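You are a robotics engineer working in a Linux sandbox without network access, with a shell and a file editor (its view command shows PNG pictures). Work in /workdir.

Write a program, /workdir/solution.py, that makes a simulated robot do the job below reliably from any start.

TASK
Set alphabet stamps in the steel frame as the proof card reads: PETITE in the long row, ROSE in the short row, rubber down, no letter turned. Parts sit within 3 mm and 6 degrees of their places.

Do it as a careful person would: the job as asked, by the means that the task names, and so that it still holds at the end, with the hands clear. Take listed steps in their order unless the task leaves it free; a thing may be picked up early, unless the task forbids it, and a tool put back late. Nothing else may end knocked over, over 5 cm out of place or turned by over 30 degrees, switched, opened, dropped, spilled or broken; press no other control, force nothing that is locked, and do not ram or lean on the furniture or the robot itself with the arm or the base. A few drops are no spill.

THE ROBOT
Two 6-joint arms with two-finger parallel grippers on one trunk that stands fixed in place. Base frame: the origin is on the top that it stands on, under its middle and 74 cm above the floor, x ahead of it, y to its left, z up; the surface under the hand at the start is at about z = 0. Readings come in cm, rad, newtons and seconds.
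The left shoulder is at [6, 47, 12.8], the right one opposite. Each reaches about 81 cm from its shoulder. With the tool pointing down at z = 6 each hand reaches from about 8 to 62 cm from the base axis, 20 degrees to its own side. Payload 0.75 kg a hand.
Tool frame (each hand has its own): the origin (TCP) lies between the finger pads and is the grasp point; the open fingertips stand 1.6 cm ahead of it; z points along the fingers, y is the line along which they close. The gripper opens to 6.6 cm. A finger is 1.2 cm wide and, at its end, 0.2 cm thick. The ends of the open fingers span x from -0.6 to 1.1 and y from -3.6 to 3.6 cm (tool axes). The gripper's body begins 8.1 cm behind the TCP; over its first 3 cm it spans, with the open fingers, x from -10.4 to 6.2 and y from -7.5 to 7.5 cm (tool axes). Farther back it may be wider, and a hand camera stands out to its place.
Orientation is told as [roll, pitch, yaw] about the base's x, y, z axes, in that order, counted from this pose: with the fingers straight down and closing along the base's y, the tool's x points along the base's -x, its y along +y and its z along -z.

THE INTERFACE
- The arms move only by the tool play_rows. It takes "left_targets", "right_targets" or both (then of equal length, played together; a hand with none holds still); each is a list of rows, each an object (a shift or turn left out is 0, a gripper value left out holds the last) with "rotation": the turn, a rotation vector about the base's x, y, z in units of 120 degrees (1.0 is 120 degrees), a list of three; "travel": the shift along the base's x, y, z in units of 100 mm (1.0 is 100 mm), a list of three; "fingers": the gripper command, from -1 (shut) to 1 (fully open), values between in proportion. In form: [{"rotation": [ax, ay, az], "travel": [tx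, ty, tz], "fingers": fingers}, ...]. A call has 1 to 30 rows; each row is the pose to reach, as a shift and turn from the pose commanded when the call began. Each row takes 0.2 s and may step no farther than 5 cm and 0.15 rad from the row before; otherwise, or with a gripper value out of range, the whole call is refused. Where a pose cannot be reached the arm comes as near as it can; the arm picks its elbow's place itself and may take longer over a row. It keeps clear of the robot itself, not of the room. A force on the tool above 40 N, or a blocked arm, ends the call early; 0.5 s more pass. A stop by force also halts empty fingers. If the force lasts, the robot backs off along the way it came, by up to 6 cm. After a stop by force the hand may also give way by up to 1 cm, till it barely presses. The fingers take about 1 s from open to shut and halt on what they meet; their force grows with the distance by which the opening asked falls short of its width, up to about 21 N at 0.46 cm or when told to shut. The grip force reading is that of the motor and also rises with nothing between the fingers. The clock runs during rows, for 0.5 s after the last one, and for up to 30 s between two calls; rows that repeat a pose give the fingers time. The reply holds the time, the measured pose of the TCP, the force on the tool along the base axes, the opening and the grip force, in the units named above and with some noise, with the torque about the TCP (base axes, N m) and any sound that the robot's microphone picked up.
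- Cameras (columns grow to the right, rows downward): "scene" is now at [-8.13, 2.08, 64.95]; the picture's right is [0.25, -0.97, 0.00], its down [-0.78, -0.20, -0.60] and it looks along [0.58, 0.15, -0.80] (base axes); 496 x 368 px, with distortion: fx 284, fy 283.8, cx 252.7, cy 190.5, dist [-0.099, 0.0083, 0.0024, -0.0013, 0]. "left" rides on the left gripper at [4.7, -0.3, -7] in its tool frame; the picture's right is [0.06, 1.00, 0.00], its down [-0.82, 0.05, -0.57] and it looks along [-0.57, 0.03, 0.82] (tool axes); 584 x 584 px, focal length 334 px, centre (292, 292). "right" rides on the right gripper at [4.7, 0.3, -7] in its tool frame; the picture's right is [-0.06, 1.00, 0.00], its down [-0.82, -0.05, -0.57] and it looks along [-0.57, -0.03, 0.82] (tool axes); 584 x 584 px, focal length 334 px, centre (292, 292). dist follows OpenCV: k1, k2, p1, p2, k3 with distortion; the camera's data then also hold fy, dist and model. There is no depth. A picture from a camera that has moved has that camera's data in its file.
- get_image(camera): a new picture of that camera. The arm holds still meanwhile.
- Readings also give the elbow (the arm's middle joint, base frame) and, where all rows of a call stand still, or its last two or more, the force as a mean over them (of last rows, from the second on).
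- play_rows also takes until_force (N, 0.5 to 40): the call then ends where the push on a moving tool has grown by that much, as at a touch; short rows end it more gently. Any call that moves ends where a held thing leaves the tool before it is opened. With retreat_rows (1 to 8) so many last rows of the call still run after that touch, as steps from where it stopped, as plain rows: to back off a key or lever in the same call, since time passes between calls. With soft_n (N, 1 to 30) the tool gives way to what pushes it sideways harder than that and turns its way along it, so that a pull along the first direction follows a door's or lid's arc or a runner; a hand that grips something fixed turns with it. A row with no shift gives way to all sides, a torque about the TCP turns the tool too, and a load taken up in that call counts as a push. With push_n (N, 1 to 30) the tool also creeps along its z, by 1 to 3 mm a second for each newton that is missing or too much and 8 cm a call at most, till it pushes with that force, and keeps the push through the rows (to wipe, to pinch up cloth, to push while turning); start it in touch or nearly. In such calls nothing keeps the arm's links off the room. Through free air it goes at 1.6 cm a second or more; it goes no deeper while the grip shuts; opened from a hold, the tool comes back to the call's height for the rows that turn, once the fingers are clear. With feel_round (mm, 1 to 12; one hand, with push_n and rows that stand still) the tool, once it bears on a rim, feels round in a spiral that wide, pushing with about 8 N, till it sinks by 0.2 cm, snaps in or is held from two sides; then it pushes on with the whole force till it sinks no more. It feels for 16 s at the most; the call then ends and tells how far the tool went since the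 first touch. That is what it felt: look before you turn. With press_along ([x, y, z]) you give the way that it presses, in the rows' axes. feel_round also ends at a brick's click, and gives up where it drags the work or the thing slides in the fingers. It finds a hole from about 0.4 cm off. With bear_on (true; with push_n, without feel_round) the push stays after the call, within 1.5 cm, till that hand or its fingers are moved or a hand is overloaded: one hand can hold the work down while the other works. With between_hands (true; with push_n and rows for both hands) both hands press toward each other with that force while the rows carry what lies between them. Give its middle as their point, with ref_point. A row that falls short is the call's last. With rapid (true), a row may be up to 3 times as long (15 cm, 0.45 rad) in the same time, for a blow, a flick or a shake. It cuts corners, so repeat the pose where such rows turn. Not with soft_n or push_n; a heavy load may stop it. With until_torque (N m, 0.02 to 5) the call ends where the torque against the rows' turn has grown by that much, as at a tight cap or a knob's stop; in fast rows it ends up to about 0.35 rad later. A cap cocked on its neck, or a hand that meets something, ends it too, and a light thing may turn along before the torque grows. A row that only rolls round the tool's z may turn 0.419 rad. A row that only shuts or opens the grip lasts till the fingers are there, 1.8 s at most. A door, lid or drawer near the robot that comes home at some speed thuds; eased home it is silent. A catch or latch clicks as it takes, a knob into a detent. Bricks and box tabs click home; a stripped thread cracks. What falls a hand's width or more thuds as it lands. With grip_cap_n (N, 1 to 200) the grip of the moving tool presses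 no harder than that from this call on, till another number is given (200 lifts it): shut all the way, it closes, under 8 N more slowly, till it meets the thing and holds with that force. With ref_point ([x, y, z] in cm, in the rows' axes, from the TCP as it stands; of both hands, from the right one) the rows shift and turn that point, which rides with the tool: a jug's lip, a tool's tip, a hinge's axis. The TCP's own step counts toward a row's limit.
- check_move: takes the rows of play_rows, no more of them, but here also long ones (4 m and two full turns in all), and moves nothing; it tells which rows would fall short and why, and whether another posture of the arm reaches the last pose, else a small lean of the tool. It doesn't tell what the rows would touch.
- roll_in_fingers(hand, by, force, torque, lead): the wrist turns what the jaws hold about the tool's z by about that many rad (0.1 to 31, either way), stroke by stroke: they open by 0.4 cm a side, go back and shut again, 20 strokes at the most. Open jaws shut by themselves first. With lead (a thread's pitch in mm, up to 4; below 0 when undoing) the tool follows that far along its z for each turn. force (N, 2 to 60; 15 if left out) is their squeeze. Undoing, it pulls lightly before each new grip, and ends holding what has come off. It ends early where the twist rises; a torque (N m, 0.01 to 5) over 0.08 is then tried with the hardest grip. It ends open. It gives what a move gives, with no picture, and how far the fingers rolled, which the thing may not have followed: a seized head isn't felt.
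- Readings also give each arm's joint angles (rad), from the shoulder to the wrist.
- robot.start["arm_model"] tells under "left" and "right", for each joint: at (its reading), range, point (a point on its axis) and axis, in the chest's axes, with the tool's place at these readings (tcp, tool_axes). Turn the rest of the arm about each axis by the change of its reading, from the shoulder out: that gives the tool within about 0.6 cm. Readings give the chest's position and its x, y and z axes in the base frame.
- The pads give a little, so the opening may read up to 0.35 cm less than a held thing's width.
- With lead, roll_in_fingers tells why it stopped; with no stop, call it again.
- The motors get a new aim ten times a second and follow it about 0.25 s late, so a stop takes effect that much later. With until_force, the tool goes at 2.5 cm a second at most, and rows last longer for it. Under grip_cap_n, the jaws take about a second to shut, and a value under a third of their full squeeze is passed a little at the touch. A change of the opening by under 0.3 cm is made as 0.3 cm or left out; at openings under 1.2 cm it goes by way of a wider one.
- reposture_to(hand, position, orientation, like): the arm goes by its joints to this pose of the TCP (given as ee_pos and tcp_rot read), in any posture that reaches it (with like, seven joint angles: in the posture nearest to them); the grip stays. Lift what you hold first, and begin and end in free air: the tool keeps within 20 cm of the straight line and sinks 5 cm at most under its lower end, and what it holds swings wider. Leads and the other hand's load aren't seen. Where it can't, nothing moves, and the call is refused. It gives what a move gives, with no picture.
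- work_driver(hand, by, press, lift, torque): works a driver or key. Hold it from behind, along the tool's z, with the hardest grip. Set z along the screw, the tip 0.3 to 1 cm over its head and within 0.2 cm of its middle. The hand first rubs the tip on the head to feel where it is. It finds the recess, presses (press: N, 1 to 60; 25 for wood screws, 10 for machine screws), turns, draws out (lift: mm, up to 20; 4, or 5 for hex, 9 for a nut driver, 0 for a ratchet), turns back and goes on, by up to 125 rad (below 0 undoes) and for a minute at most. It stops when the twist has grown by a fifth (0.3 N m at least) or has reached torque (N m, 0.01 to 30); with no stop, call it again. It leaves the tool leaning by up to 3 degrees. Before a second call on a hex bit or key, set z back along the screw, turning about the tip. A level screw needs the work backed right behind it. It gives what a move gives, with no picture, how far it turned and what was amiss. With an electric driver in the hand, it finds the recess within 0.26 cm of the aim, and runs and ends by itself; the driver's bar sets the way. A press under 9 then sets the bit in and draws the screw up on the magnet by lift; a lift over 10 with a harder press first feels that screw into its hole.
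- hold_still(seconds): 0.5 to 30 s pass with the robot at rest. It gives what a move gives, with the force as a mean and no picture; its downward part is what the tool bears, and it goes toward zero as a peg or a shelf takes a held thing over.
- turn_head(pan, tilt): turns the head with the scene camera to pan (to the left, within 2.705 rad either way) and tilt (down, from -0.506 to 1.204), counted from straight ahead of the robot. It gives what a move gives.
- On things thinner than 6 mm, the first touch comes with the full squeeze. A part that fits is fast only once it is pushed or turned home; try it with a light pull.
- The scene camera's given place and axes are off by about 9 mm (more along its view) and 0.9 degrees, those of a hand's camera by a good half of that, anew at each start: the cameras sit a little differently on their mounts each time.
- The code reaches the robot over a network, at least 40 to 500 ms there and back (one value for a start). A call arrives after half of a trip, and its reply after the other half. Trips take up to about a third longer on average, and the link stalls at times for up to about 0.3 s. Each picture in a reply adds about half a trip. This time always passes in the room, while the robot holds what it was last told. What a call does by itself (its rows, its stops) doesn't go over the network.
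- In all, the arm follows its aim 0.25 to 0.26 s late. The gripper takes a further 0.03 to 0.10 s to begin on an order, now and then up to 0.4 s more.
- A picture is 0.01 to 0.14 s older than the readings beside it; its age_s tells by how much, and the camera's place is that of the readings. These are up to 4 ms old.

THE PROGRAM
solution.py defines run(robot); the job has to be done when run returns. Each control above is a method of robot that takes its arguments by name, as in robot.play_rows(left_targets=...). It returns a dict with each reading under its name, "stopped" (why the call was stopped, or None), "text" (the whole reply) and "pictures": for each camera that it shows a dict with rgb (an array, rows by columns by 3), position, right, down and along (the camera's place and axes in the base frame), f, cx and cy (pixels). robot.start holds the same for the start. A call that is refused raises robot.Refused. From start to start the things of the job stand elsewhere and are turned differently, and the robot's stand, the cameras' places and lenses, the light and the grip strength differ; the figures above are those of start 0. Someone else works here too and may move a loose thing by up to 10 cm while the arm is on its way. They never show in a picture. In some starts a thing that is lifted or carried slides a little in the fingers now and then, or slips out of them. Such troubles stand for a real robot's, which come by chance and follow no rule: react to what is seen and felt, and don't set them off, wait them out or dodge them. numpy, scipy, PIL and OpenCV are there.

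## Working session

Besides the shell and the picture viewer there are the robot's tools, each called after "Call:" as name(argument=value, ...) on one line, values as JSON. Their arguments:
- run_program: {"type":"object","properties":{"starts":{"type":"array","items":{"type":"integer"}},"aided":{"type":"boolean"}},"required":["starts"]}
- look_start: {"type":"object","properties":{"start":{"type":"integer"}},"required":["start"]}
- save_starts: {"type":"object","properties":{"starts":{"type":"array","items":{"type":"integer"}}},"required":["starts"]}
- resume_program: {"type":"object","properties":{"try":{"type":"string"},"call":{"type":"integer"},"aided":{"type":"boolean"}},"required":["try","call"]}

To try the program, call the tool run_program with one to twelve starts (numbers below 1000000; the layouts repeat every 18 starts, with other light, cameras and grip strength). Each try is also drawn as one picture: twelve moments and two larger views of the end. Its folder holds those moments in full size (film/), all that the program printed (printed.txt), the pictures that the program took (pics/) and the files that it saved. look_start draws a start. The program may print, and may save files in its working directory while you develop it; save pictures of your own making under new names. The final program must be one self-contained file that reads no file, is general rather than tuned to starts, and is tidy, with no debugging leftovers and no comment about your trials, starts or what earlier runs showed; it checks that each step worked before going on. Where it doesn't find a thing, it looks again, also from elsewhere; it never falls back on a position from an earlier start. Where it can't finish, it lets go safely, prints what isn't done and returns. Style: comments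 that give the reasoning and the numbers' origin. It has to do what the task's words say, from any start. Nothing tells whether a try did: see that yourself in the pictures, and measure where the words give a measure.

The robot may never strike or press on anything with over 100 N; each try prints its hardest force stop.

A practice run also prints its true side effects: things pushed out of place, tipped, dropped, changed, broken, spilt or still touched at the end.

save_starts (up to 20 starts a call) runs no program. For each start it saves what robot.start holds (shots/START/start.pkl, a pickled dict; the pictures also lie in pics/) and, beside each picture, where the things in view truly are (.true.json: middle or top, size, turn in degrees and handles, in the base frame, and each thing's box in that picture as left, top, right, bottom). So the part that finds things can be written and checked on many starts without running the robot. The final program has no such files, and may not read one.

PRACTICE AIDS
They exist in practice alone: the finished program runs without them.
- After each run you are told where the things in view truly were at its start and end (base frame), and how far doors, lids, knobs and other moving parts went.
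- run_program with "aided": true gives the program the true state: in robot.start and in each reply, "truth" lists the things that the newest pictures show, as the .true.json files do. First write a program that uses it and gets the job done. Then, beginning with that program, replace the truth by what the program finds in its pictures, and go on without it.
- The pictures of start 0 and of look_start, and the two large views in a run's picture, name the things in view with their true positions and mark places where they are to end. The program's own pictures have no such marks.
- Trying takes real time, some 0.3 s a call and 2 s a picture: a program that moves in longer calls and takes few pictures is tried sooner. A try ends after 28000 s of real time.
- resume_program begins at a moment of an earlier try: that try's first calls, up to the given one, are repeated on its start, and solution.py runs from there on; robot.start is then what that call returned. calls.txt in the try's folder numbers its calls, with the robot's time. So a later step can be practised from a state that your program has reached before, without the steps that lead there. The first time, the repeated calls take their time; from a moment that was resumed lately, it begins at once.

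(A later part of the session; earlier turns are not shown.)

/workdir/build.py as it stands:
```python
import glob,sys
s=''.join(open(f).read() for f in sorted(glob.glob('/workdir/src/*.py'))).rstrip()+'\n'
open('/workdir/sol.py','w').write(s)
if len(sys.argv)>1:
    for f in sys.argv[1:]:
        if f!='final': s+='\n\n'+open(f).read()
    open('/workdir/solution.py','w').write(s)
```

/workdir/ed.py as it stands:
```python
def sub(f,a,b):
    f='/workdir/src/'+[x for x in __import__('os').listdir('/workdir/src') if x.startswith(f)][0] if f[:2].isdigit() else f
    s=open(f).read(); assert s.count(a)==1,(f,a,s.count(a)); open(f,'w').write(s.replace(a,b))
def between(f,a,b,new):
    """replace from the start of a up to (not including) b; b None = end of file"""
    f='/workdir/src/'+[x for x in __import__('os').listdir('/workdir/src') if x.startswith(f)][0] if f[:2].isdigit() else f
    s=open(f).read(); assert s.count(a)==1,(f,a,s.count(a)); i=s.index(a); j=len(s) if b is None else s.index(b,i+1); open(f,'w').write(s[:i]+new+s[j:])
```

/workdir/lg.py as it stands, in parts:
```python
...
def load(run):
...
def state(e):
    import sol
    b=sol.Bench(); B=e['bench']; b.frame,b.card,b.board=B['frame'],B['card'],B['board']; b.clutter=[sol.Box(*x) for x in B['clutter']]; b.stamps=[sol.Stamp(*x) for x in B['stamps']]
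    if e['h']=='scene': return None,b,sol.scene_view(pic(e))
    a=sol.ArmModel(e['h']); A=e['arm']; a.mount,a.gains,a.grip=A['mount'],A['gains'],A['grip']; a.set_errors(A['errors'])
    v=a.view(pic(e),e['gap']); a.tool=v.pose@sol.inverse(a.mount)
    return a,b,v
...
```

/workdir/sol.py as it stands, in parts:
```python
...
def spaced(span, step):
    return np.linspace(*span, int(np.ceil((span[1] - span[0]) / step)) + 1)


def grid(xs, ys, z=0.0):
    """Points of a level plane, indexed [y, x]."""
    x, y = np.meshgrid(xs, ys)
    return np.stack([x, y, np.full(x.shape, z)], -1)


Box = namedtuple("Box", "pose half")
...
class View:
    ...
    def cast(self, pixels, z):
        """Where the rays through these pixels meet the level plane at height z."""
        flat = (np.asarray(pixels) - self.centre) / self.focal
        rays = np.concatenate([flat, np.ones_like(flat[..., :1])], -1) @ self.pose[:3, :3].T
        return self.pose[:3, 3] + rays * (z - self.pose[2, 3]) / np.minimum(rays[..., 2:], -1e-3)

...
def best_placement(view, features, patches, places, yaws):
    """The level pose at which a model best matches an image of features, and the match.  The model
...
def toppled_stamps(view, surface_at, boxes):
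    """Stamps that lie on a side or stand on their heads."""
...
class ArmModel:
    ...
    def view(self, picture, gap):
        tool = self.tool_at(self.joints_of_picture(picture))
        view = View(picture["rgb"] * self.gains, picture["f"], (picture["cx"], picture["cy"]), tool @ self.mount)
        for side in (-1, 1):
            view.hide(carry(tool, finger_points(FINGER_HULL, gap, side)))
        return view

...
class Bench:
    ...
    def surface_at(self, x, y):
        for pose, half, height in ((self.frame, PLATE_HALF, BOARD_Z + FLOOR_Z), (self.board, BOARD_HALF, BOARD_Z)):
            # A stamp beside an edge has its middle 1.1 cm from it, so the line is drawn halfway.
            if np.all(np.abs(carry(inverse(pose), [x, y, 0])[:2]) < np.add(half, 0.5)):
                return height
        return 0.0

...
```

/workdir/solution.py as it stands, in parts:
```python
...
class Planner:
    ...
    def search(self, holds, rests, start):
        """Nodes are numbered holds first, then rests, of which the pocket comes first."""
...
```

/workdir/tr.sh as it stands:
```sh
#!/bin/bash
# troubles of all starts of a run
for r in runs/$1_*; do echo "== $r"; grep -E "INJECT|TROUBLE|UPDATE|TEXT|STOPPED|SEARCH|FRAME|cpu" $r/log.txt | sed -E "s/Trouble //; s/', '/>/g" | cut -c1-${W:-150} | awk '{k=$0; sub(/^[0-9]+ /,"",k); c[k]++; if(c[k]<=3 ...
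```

Call:
run_program(starts=[180,181,182,183,184,185,186,187,188])

```text
start 180: the program ran to its end; ended at 598 s after 534 calls; force stops 0; side effects: none; picture: runs/023_start180/film.png
truly, at the start (base frame, cm): steel stamp frame middle [29.4, 22.0, 1.8], turned -90.0 degrees; letter p stamp middle [42.9, 41.3, 2.9], turned -107.0 degrees; letter e stamp middle [43.1, -8.0, 2.9], turned 86.0 degrees; letter t stamp middle [30.3, 55.0, 2.9], turned -168.0 degrees; letter i stamp middle [47.4, 4.4, 2.9], turned -68.0 degrees; letter t stamp middle [30.6, 34.6, 2.9], turned -176.0 degrees; letter e stamp middle [32.4, -7.8, 2.9], turned 56.0 degrees; letter r stamp middle [23.2, 50.3, 2.9], turned -65.0 degrees; letter o stamp middle [21.0, 0.7, 2.9], turned 151.0 degrees; letter s stamp middle [36.0, 43.5, 2.9], turned -122.0 degrees; letter e stamp middle [37.2, -17.7, 1.1], turned 84.0 degrees; proof card middle [45.1, 22.0, 6.8], turned -90.0 degrees; green craft board middle [35.0, 22.0, 0.3], turned -90.0 degrees; letter q stamp middle [26.0, 1.0, 2.9], turned 89.0 degrees; letter c stamp middle [32.0, 7.0, 2.9], turned 170.0 degrees; letter l stamp middle [26.0, 37.0, 2.9], turned 7.0 degrees
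truly, at the end (base frame, cm): steel stamp frame middle [29.4, 22.0, 1.8], turned -90.0 degrees; letter p stamp middle [32.9, 28.5, 3.7], turned -90.0 degrees; letter e stamp middle [32.9, 15.5, 3.7], turned -90.0 degrees; letter t stamp middle [32.9, 23.3, 3.7], turned -90.0 degrees; letter i stamp middle [32.9, 20.7, 3.7], turned -90.0 degrees; letter t stamp middle [32.9, 18.1, 3.7], turned -90.0 degrees; letter e stamp middle [32.9, 25.9, 3.7], turned -90.0 degrees; letter r stamp middle [27.1, 25.9, 3.7], turned -90.0 degrees; letter o stamp middle [27.1, 23.3, 3.7], turned -90.0 degrees; letter s stamp middle [27.1, 20.7, 3.7], turned -90.0 degrees; letter e stamp middle [27.1, 18.1, 3.7], turned -90.0 degrees; letter f stamp middle [32.0, 43.0, 2.9], turned 84.0 degrees; letter b stamp middle [26.0, 43.0, 2.9], turned 81.0 degrees; letter l stamp middle [26.0, 37.0, 2.9], turned 7.0 degrees; keepsake box middle [34.5, -40.0, 2.4], turned -90.0 degrees; green craft board middle [35.0, 22.0, 0.3], turned -90.0 degrees
PETITE and ROSE are set.

start 181: the program ran to its end; ended at 564 s after 493 calls; force stops 0; side effects: none; picture: runs/023_start181/film.png
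truly, at the start (base frame, cm): steel stamp frame middle [29.4, -3.0, 1.8], turned -90.0 degrees; letter p stamp middle [38.0, 12.0, 2.9], turned 90.0 degrees; letter e stamp middle [47.2, -25.5, 2.9], turned 123.0 degrees; letter t stamp middle [40.8, 26.6, 2.9], turned 28.0 degrees; letter i stamp middle [43.4, -16.8, 2.9], turned 165.0 degrees; letter t stamp middle [20.6, 12.2, 2.9], turned -37.0 degrees; letter e stamp middle [37.5, -25.0, 2.9], turned 64.0 degrees; letter r stamp middle [18.0, 33.4, 2.3], turned 77.0 degrees; letter o stamp middle [16.2, -26.9, 2.3], turned 73.0 degrees; letter s stamp middle [45.1, 14.8, 2.9], turned -51.0 degrees; letter e stamp middle [21.5, -21.6, 2.9], turned -9.0 degrees; napkin middle [54.9, 58.5, 2.5], its own corners [[57.9, 67.7, 0.2], [52.7, 61.9, 1.0], [56.8, 46.8, 0.0], [61.9, 49.4, 4.8]], 18% lying open; letter q stamp middle [26.0, -24.0, 2.9], turned 89.0 degrees; letter f stamp middle [32.0, 18.0, 2.9], turned 84.0 degrees; letter c stamp middle [32.0, -18.0, 2.9], turned 170.0 degrees; letter b stamp middle [26.0, 18.0, 2.9], turned 81.0 degrees
truly, at the end (base frame, cm): steel stamp frame middle [29.4, -3.0, 1.8], turned -90.0 degrees; letter p stamp middle [32.9, 3.5, 3.7], turned -90.0 degrees; letter e stamp middle [32.9, -9.5, 3.7], turned -90.0 degrees; letter t stamp middle [32.9, -1.7, 3.7], turned -90.0 degrees; letter i stamp middle [32.9, -4.3, 3.7], turned -90.0 degrees; letter t stamp middle [32.9, -6.9, 3.7], turned -90.0 degrees; letter e stamp middle [32.9, 0.9, 3.7], turned -90.0 degrees; letter r stamp middle [27.1, 0.9, 3.7], turned -90.0 degrees; letter o stamp middle [27.1, -1.7, 3.7], turned -90.0 degrees; letter s stamp middle [27.1, -4.3, 3.7], turned -90.0 degrees; letter e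 stamp middle [27.1, -6.9, 3.7], turned -90.0 degrees; keepsake box middle [34.5, -65.0, 2.4], turned -90.0 degrees; letter q stamp middle [26.0, -24.0, 2.9], turned 89.0 degrees; napkin middle [54.9, 58.5, 2.5], its own corners [[57.9, 67.7, 0.2], [52.7, 61.9, 1.0], [56.8, 46.8, 0.0], [61.9, 49.4, 4.8]], 18% lying open; letter c stamp middle [32.0, -18.0, 2.9], turned 170.0 degrees; letter f stamp middle [32.0, 18.0, 2.9], turned 84.0 degrees
PETITE and ROSE are set.

start 182: the program ran to its end; ended at 543 s after 544 calls; force stops 0; side effects: none; picture: runs/023_start182/film.png
truly, at the start (base frame, cm): steel stamp frame middle [29.4, 17.5, 1.8], turned -91.0 degrees; letter p stamp middle [47.8, 31.1, 2.9], turned -83.0 degrees; letter e stamp middle [38.2, -16.1, 2.9], turned 157.0 degrees; letter t stamp middle [42.8, 43.6, 2.9], turned 87.0 degrees; letter i stamp middle [44.9, -3.3, 2.9], turned 41.0 degrees; letter t stamp middle [33.9, 53.8, 2.9], turned 93.0 degrees; letter e stamp middle [44.5, -13.0, 2.9], turned -3.0 degrees; letter r stamp middle [22.0, 45.3, 2.9], turned 18.0 degrees; letter o stamp middle [13.4, -7.9, 2.3], turned -18.0 degrees; letter s stamp middle [38.3, 38.3, 2.9], turned -91.0 degrees; letter e stamp middle [39.9, -5.1, 2.9], turned 66.0 degrees; letter c stamp middle [31.7, 2.4, 2.9], turned 169.0 degrees; green craft board middle [35.0, 17.4, 0.3], turned -91.0 degrees; proof card middle [45.1, 17.2, 6.8], turned -91.0 degrees; letter q stamp middle [25.6, -3.5, 2.9], turned 88.0 degrees; letter l stamp middle [26.2, 32.5, 2.9], turned 6.0 degrees
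truly, at the end (base frame, cm): steel stamp frame middle [29.4, 17.5, 1.8], turned -91.0 degrees; letter p stamp middle [33.0, 23.9, 3.7], turned -91.0 degrees; letter e stamp middle [32.8, 10.9, 3.7], turned -91.0 degrees; letter t stamp middle [32.9, 18.7, 3.7], turned -91.0 degrees; letter i stamp middle [32.8, 16.1, 3.7], turned -91.0 degrees; letter t stamp middle [32.8, 13.5, 3.7], turned -91.0 degrees; letter e stamp middle [27.0, 13.6, 3.7], turned -91.0 degrees; letter r stamp middle [27.1, 21.4, 3.7], turned -91.0 degrees; letter o stamp middle [27.1, 18.8, 3.7], turned -91.0 degrees; letter s stamp middle [27.0, 16.2, 3.7], turned -90.0 degrees; letter e stamp middle [33.0, 21.3, 3.7], turned -91.0 degrees; keepsake box middle [34.5, -45.0, 2.4], turned -90.0 degrees; letter f stamp middle [32.3, 38.4, 2.9], turned 83.0 degrees; letter b stamp middle [26.3, 38.5, 2.9], turned 80.0 degrees; letter l stamp middle [26.2, 32.5, 2.9], turned 6.0 degrees; keepsake lid middle [59.0, -45.0, 1.9], turned -90.0 degrees
PETITE and ROSE are set.

start 183: the program ran to its end; ended at 530 s after 500 calls; force stops 0; side effects: none; picture: runs/023_start183/film.png
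truly, at the start (base frame, cm): steel stamp frame middle [29.4, 12.0, 1.8], turned -90.0 degrees; letter p stamp middle [35.9, 31.0, 2.9], turned -62.0 degrees; letter e stamp middle [17.9, 21.8, 1.1], turned -64.0 degrees; letter t stamp middle [42.9, 42.2, 2.9], turned -114.0 degrees; letter i stamp middle [43.5, -5.1, 2.9], turned -108.0 degrees; letter t stamp middle [46.8, 36.9, 2.9], turned -162.0 degrees; letter e stamp middle [42.2, -10.8, 2.9], turned -47.0 degrees; letter r stamp middle [23.4, 43.6, 2.9], turned -100.0 degrees; letter o stamp middle [16.7, -15.9, 1.1], turned 74.0 degrees; letter s stamp middle [43.5, 27.5, 2.9], turned 84.0 degrees; letter e stamp middle [31.4, -15.4, 2.9], turned 114.0 degrees; proof card middle [45.1, 12.0, 6.8], turned -90.0 degrees; green craft board middle [35.0, 12.0, 0.3], turned -90.0 degrees; letter l stamp middle [26.0, 27.0, 2.9], turned 7.0 degrees; letter f stamp middle [32.0, 33.0, 2.9], turned 84.0 degrees; letter q stamp middle [26.0, -9.0, 2.9], turned 89.0 degrees
truly, at the end (base frame, cm): steel stamp frame middle [29.4, 12.0, 1.8], turned -90.0 degrees; letter p stamp middle [32.9, 18.5, 3.7], turned -89.0 degrees; letter e stamp middle [27.1, 8.1, 3.7], turned -90.0 degrees; letter t stamp middle [32.9, 8.1, 3.7], turned -90.0 degrees; letter i stamp middle [32.9, 10.7, 3.7], turned -91.0 degrees; letter t stamp middle [32.9, 13.3, 3.7], turned -90.0 degrees; letter e stamp middle [32.9, 5.5, 3.7], turned -90.0 degrees; letter r stamp middle [27.1, 15.9, 3.7], turned -90.0 degrees; letter o stamp middle [27.1, 13.3, 3.7], turned -90.0 degrees; letter s stamp middle [27.1, 10.7, 3.7], turned -90.0 degrees; letter e stamp middle [32.9, 15.9, 3.7], turned -90.0 degrees; keepsake box middle [34.5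, -50.0, 2.4], turned -90.0 degrees; letter f stamp middle [32.0, 33.0, 2.9], turned 84.0 degrees; letter b stamp middle [26.0, 33.0, 2.9], turned 81.0 degrees; letter l stamp middle [26.0, 27.0, 2.9], turned 7.0 degrees; keepsake lid middle [59.0, -50.0, 1.9], turned -90.0 degrees
PETITE and ROSE are set.

start 184: the program ran to its end; ended at 660 s after 460 calls; force stops 0; side effects: none; picture: runs/023_start184/film.png
truly, at the start (base frame, cm): steel stamp frame middle [29.4, 22.0, 1.8], turned -90.0 degrees; letter p stamp middle [40.5, 42.1, 2.9], turned 43.0 degrees; letter e stamp middle [33.4, -12.6, 2.9], turned 125.0 degrees; letter t stamp middle [42.4, 56.7, 2.9], turned -145.0 degrees; letter i stamp middle [45.5, 8.1, 2.9], turned 39.0 degrees; letter t stamp middle [46.8, 44.9, 2.9], turned -167.0 degrees; letter e stamp middle [26.9, 7.1, 2.9], turned -146.0 degrees; letter r stamp middle [28.3, 55.3, 2.9], turned 168.0 degrees; letter o stamp middle [23.5, -8.9, 2.9], turned 89.0 degrees; letter s stamp middle [47.2, 38.6, 2.9], turned 140.0 degrees; letter e stamp middle [39.8, -1.9, 2.9], turned -137.0 degrees; proof card middle [45.1, 22.0, 6.8], turned -90.0 degrees; green craft board middle [35.0, 22.0, 0.3], turned -90.0 degrees; letter q stamp middle [26.0, 1.0, 2.9], turned 89.0 degrees; letter c stamp middle [32.0, 7.0, 2.9], turned 170.0 degrees; letter l stamp middle [26.0, 37.0, 2.9], turned 7.0 degrees
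truly, at the end (base frame, cm): steel stamp frame middle [29.4, 22.0, 1.8], turned -90.0 degrees; letter p stamp middle [32.9, 28.5, 3.7], turned -90.0 degrees; letter e stamp middle [32.9, 15.5, 3.7], turned -90.0 degrees; letter t stamp middle [32.9, 18.1, 3.7], turned -90.0 degrees; letter i stamp middle [32.9, 20.7, 3.7], turned -90.0 degrees; letter t stamp middle [32.9, 23.3, 3.7], turned -90.0 degrees; letter e stamp middle [32.9, 25.9, 3.7], turned -90.0 degrees; letter r stamp middle [27.1, 25.9, 3.7], turned -90.0 degrees; letter o stamp middle [27.1, 23.3, 3.7], turned -90.0 degrees; letter s stamp middle [27.1, 20.7, 3.7], turned -90.0 degrees; letter e stamp middle [27.1, 18.1, 3.7], turned -90.0 degrees; letter f stamp middle [32.0, 43.0, 2.9], turned 84.0 degrees; letter b stamp middle [26.0, 43.0, 2.9], turned 81.0 degrees; keepsake box middle [34.5, -40.0, 2.4], turned -90.0 degrees; letter l stamp middle [26.0, 37.0, 2.9], turned 7.0 degrees; proof card middle [45.1, 22.0, 6.8], turned -90.0 degrees
PETITE and ROSE are set.

start 185: the program ran to its end; ended at 640 s after 518 calls; force stops 0; side effects: none; picture: runs/023_start185/film.png
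truly, at the start (base frame, cm): steel stamp frame middle [28.5, 13.4, 1.8], turned -89.0 degrees; letter p stamp middle [39.2, 27.9, 2.9], turned -119.0 degrees; letter e stamp middle [35.1, -15.0, 2.9], turned 57.0 degrees; letter t stamp middle [31.2, 44.0, 2.9], turned -82.0 degrees; letter i stamp middle [43.8, -3.6, 2.9], turned 158.0 degrees; letter t stamp middle [45.9, 44.1, 2.9], turned -25.0 degrees; letter e stamp middle [39.0, -19.1, 2.9], turned 12.0 degrees; letter r stamp middle [25.5, 48.7, 2.9], turned -42.0 degrees; letter o stamp middle [16.4, -15.2, 1.1], turned 159.0 degrees; letter s stamp middle [37.3, 19.7, 2.9], turned 9.0 degrees; letter e stamp middle [33.6, -22.2, 2.9], turned 37.0 degrees; napkin middle [54.9, 73.5, 2.5], its own corners [[57.9, 82.7, 0.2], [52.7, 76.9, 1.0], [56.8, 61.8, 0.0], [61.9, 64.4, 4.8]], 18% lying open; letter q stamp middle [25.6, -7.6, 2.9], turned 90.0 degrees; letter c stamp middle [31.4, -1.5, 2.9], turned 171.0 degrees; letter f stamp middle [30.7, 34.5, 2.9], turned 85.0 degrees; letter b stamp middle [24.7, 34.4, 2.9], turned 82.0 degrees
truly, at the end (base frame, cm): steel stamp frame middle [28.5, 13.4, 1.8], turned -89.0 degrees; letter p stamp middle [31.9, 20.0, 3.7], turned -89.0 degrees; letter e stamp middle [32.0, 17.4, 3.7], turned -89.0 degrees; letter t stamp middle [32.1, 14.8, 3.7], turned -89.0 degrees; letter i stamp middle [32.1, 12.2, 3.7], turned -89.0 degrees; letter t stamp middle [32.2, 9.6, 3.7], turned -89.0 degrees; letter e stamp middle [32.2, 7.1, 3.7], turned -89.0 degrees; letter r stamp middle [26.2, 17.3, 3.7], turned -89.0 degrees; letter o stamp middle [26.2, 14.7, 3.7], turned -89.0 degrees; letter s stamp middle [26.3, 12.1, 3.7], turned -89.0 degrees; letter e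 stamp middle [26.4, 9.5, 3.7], turned -89.0 degrees; keepsake box middle [34.5, -50.0, 2.4], turned -90.0 degrees; letter f stamp middle [30.7, 34.5, 2.9], turned 85.0 degrees; letter b stamp middle [24.7, 34.4, 2.9], turned 82.0 degrees; letter l stamp middle [24.8, 28.4, 2.9], turned 8.0 degrees; keepsake lid middle [59.0, -50.0, 1.9], turned -90.0 degrees
PETITE and ROSE are set.

start 186: the program ran to its end; ended at 608 s after 523 calls; force stops 0; side effects: none; picture: runs/023_start186/film.png
truly, at the start (base frame, cm): steel stamp frame middle [28.3, 22.8, 1.8], turned -91.0 degrees; letter p stamp middle [36.6, 3.5, 2.9], turned 132.0 degrees; letter e stamp middle [32.4, -16.3, 2.3], turned -5.0 degrees; letter t stamp middle [45.8, 47.5, 2.9], turned 17.0 degrees; letter i stamp middle [41.0, 8.6, 2.9], turned -147.0 degrees; letter t stamp middle [36.7, 63.8, 1.1], turned 179.0 degrees; letter e stamp middle [33.6, -7.0, 2.9], turned 116.0 degrees; letter r stamp middle [20.0, 47.1, 2.9], turned -135.0 degrees; letter o stamp middle [22.4, -12.8, 2.9], turned 107.0 degrees; letter s stamp middle [44.4, 41.5, 2.9], turned 121.0 degrees; letter e stamp middle [20.4, 2.1, 2.9], turned 17.0 degrees; letter c stamp middle [30.8, 7.8, 2.9], turned 169.0 degrees; green craft board middle [33.9, 22.8, 0.3], turned -91.0 degrees; letter q stamp middle [24.7, 1.9, 2.9], turned 89.0 degrees; proof card middle [44.0, 22.7, 6.8], turned -91.0 degrees; letter l stamp middle [25.1, 37.9, 2.9], turned 7.0 degrees
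truly, at the end (base frame, cm): steel stamp frame middle [28.3, 22.8, 1.8], turned -91.0 degrees; letter p stamp middle [31.9, 29.3, 3.7], turned -91.0 degrees; letter e stamp middle [26.0, 19.0, 3.7], turned -90.0 degrees; letter t stamp middle [31.9, 24.1, 3.7], turned -91.0 degrees; letter i stamp middle [31.8, 21.5, 3.7], turned -90.0 degrees; letter t stamp middle [31.8, 18.9, 3.7], turned -91.0 degrees; letter e stamp middle [31.8, 16.3, 3.7], turned -91.0 degrees; letter r stamp middle [26.1, 26.8, 3.7], turned -90.0 degrees; letter o stamp middle [26.1, 24.1, 3.7], turned -91.0 degrees; letter s stamp middle [26.0, 21.6, 3.7], turned -91.0 degrees; letter e stamp middle [31.9, 26.7, 3.7], turned -90.0 degrees; letter f stamp middle [31.2, 43.8, 2.9], turned 83.0 degrees; letter b stamp middle [25.2, 43.9, 2.9], turned 81.0 degrees; keepsake box middle [34.5, -40.0, 2.4], turned -90.0 degrees; letter l stamp middle [25.1, 37.9, 2.9], turned 7.0 degrees; proof card middle [44.0, 22.7, 6.8], turned -91.0 degrees
PETITE and ROSE are set.

start 187: the program ran to its end; ended at 654 s after 532 calls; force stops 0; side effects: none; picture: runs/023_start187/film.png
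truly, at the start (base frame, cm): steel stamp frame middle [29.4, 17.0, 1.8], turned -90.0 degrees; letter p stamp middle [36.4, 38.6, 2.9], turned 176.0 degrees; letter e stamp middle [46.3, -7.1, 2.9], turned 133.0 degrees; letter t stamp middle [17.7, 36.4, 1.1], turned 115.0 degrees; letter i stamp middle [38.7, -0.5, 2.9], turned 15.0 degrees; letter t stamp middle [36.5, 43.4, 2.9], turned 91.0 degrees; letter e stamp middle [31.5, -12.2, 2.9], turned 124.0 degrees; letter r stamp middle [28.3, 48.9, 2.9], turned 118.0 degrees; letter o stamp middle [16.5, -7.7, 2.3], turned -132.0 degrees; letter s stamp middle [46.7, 35.8, 2.9], turned -126.0 degrees; letter e stamp middle [34.2, -7.8, 2.9], turned -180.0 degrees; letter q stamp middle [26.0, -4.0, 2.9], turned 89.0 degrees; green craft board middle [35.0, 17.0, 0.3], turned -90.0 degrees; proof card middle [45.1, 17.0, 6.8], turned -90.0 degrees; letter c stamp middle [32.0, 2.0, 2.9], turned 170.0 degrees; letter l stamp middle [26.0, 32.0, 2.9], turned 7.0 degrees
truly, at the end (base frame, cm): steel stamp frame middle [29.4, 17.0, 1.8], turned -90.0 degrees; letter p stamp middle [32.9, 23.5, 3.7], turned -90.0 degrees; letter e stamp middle [32.9, 20.9, 3.7], turned -90.0 degrees; letter t stamp middle [32.9, 13.1, 3.7], turned -90.0 degrees; letter i stamp middle [32.9, 15.7, 3.7], turned -90.0 degrees; letter t stamp middle [32.9, 18.3, 3.7], turned -90.0 degrees; letter e stamp middle [27.1, 13.1, 3.7], turned -90.0 degrees; letter r stamp middle [27.1, 20.9, 3.7], turned -90.0 degrees; letter o stamp middle [27.1, 18.3, 3.7], turned -90.0 degrees; letter s stamp middle [27.1, 15.7, 3.7], turned -90.0 degrees; letter e stamp middle [32.9, 10.5, 3.7], turned -90.0 degrees; keepsake box middle [34.5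, -45.0, 2.4], turned -90.0 degrees; letter f stamp middle [32.0, 38.0, 2.9], turned 84.0 degrees; letter b stamp middle [26.0, 38.0, 2.9], turned 81.0 degrees; letter l stamp middle [26.0, 32.0, 2.9], turned 7.0 degrees; keepsake lid middle [59.0, -45.0, 1.9], turned -90.0 degrees
PETITE and ROSE are set.

start 188: the program ran to its end; ended at 588 s after 478 calls; force stops 0; side effects: none; picture: runs/023_start188/film.png
truly, at the start (base frame, cm): steel stamp frame middle [29.4, 7.0, 1.8], turned -90.0 degrees; letter p stamp middle [37.3, 21.4, 2.9], turned 14.0 degrees; letter e stamp middle [37.3, -27.5, 2.9], turned -63.0 degrees; letter t stamp middle [45.0, 36.7, 2.9], turned -136.0 degrees; letter i stamp middle [40.9, -14.0, 2.9], turned 28.0 degrees; letter t stamp middle [32.5, 34.8, 2.9], turned -109.0 degrees; letter e stamp middle [34.2, -18.0, 2.9], turned -101.0 degrees; letter r stamp middle [26.7, 39.3, 2.9], turned 95.0 degrees; letter o stamp middle [15.2, -21.7, 2.3], turned -169.0 degrees; letter s stamp middle [46.1, 27.7, 2.9], turned 16.0 degrees; letter e stamp middle [27.0, -6.9, 2.9], turned -170.0 degrees; napkin middle [54.9, 68.5, 2.5], its own corners [[58.0, 77.7, 0.2], [52.7, 71.9, 1.0], [56.8, 56.8, 0.0], [61.9, 59.4, 4.8]], 18% lying open; letter q stamp middle [26.0, -14.0, 2.9], turned 89.0 degrees; letter c stamp middle [32.0, -8.0, 2.9], turned 170.0 degrees; letter f stamp middle [32.0, 28.0, 2.9], turned 84.0 degrees; letter b stamp middle [26.0, 28.0, 2.9], turned 81.0 degrees
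truly, at the end (base frame, cm): steel stamp frame middle [29.4, 7.0, 1.8], turned -90.0 degrees; letter p stamp middle [32.9, 13.5, 3.7], turned -90.0 degrees; letter e stamp middle [32.9, 10.9, 3.7], turned -90.0 degrees; letter t stamp middle [32.9, 8.3, 3.7], turned -90.0 degrees; letter i stamp middle [32.9, 5.7, 3.7], turned -90.0 degrees; letter t stamp middle [32.9, 3.1, 3.7], turned -90.0 degrees; letter e stamp middle [32.9, 0.5, 3.7], turned -90.0 degrees; letter r stamp middle [27.1, 10.9, 3.7], turned -90.0 degrees; letter o stamp middle [27.1, 8.3, 3.7], turned -91.0 degrees; letter s stamp middle [27.1, 5.7, 3.7], turned -90.0 degrees; letter e stamp middle [27.1, 3.1, 3.7], turned -90.0 degrees; keepsake box middle [34.5, -55.0, 2.4], turned -90.0 degrees; letter f stamp middle [32.0, 28.0, 2.9], turned 84.0 degrees; letter b stamp middle [26.0, 28.0, 2.9], turned 81.0 degrees; letter l stamp middle [26.0, 22.0, 2.9], turned 7.0 degrees; keepsake lid middle [59.0, -55.0, 1.9], turned -90.0 degrees
PETITE and ROSE are set.
```

```bash
cd /workdir; rm -rf keep/src_023; cp -r src keep/src_023; H=8 W=130 ./tr.sh 023; ls runs/023_start180
```

```text
== runs/023_start180
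439   UPDATE gone ['E(36.7,-17.1,1.7|45|86)'] new []
439 TROUBLE a stamp has gone missing ['fetch>pick>look_before_reaching>lose']
439 SEARCH_NEAR [ 36.68 -17.06   1.67]
442   UPDATE gone [] new ['None(37.0,-17.7,1.1|-9|90)']
534 cpu 28 clock 598.4
== runs/023_start181
493 cpu 23 clock 564.2
== runs/023_start182
544 cpu 22 clock 543.4
== runs/023_start183
500 cpu 27 clock 529.7
== runs/023_start184
460 cpu 21 clock 659.7
== runs/023_start185
360 TROUBLE the stamp has moved in the fingers ['deliver>insert>goes_in>foot>check_grip']
518 cpu 23 clock 639.2
== runs/023_start186
91   UPDATE gone ['I(39.4,9.7,4.0|-146|0)'] new []
523 cpu 24 clock 608.3
== runs/023_start187
274 TROUBLE the planned place no longer fits ['deliver']
532 cpu 49 clock 653.9
== runs/023_start188
478 cpu 20 clock 588.4
calls.txt
film
film.png
log.pkl
log.txt
pics
printed.txt
solution.py
```

```bash
cd /workdir && export OMP_NUM_THREADS=1 OPENBLAS_NUM_THREADS=1 && cp sol.py old/sol.py && python3 - <<'EOF'
from ed import *
between('50','''    for centre in centres:
        ground = surface_at''','''def rubber_shows''','''    for centre, (patches, height, body) in product(centres, stances):
        middle, tried = view.cast(centre, 2.0), set()
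        while surface_at(*middle[:2]) not in tried:  # by the board's edge, the block's middle decides
            ground = surface_at(*middle[:2])
            tried.add(ground)
            places = grid(spaced((-1.2, 1.2), 0.3), spaced((-1.2, 1.2), 0.3)) + view.cast(centre, ground + height)
            pose, score = best_placement(view, features, patches, places, spaced((-np.pi, np.pi), 0.14))
            middle = (pose @ body)[:3, 3]
        if score > 1.6:
            yield pose @ body


''')
EOF
python3 build.py; cat > t41.py <<'EOF'
import lg,importlib.util,numpy as np,collections
import sol
sp=importlib.util.spec_from_file_location('osol','old/sol.py'); o=importlib.util.module_from_spec(sp); sp.loader.exec_module(o)
for run in ('023_start180','023_start183','023_start185','023_start186','023_start187'):
    d=lg.load(run); C=[collections.Counter(),collections.Counter()]; B=next(e for e in d['pics'] if 'pick' in e['by'])
    A={h:[e for e in d['pics'] if e['h']==h][-1]['arm'] for h in ('left','right')}
    for e in d['pics']:
        if e['h']=='scene' or not {'sweep','inspect','study_frame'}&set(e['by']): continue
        a,b,v=lg.state(dict(e,bench=B['bench'],arm=A[e['h']]) if e['n']<B['n'] else e)
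        for c,m in zip(C,(o,sol)):
            for s in m.toppled_stamps(v,b.surface_at,[sol.Box(x.pose,sol.STAMP_HALF) for x in b.stamps if x.upright]): c[round(float(s.fit.pose[2,3]),1)]+=1
    print(run,[dict(c) for c in C])
EOF
python3 t41.py
```

```text
023_start180 [{1.1: 5, 1.7: 1}, {1.1: 6}]
023_start183 [{1.7: 1, 1.1: 7}, {1.1: 8}]
023_start185 [{1.1: 3}, {1.1: 3}]
023_start186 [{1.1: 2}, {1.1: 2}]
023_start187 [{1.1: 3}, {1.1: 3}]
```

```bash
cd /workdir; python3 build.py final && python3 - <<'EOF'
import tokenize,re
for t in tokenize.generate_tokens(open('solution.py').readline):
    if t.type in (tokenize.COMMENT,tokenize.STRING) and re.search(r'\b(starts?|runs?|trials?|earlier|truth|debug|TODO|practice|measured|True matches)\b',t.string,re.I): print(t.start[0],t.string[:210].replace('\n',' '))
EOF
grep -n "open(\|print(\|import " solution.py
```

```text
26 # The things of the job.  Their sizes are measured from hand-camera pictures.
170 """The step for which nudged(start, step) is end."""
227 """Whether stamps at these poses would run into each other, by more than a picture errs."""
581 # not measured; taken as half again a stamp's
876 """Poses near the point at which a stamp covers the marks in all views at once.  They start     turned at random, and each keeps those random steps that improve it."""
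1115 # How far each joint stays behind its aim, measured as aim minus reading after free moves.
1737 """Find the large things.  True matches score at least 0.8, 0.55 and 0.45."""
15:from collections import namedtuple
16:from copy import copy, deepcopy
17:from functools import lru_cache
18:from heapq import heappop, heappush
19:from itertools import product
21:import cv2
22:import numpy as np
23:from scipy.spatial.transform import Rotation
2258:        print("PETITE and ROSE are set.")
2263:        print(f"Not done: the rows read {' and '.join(rows)}.  Last trouble: {job.last_trouble}.")
2265:        print("The arms could not be parked.")
```

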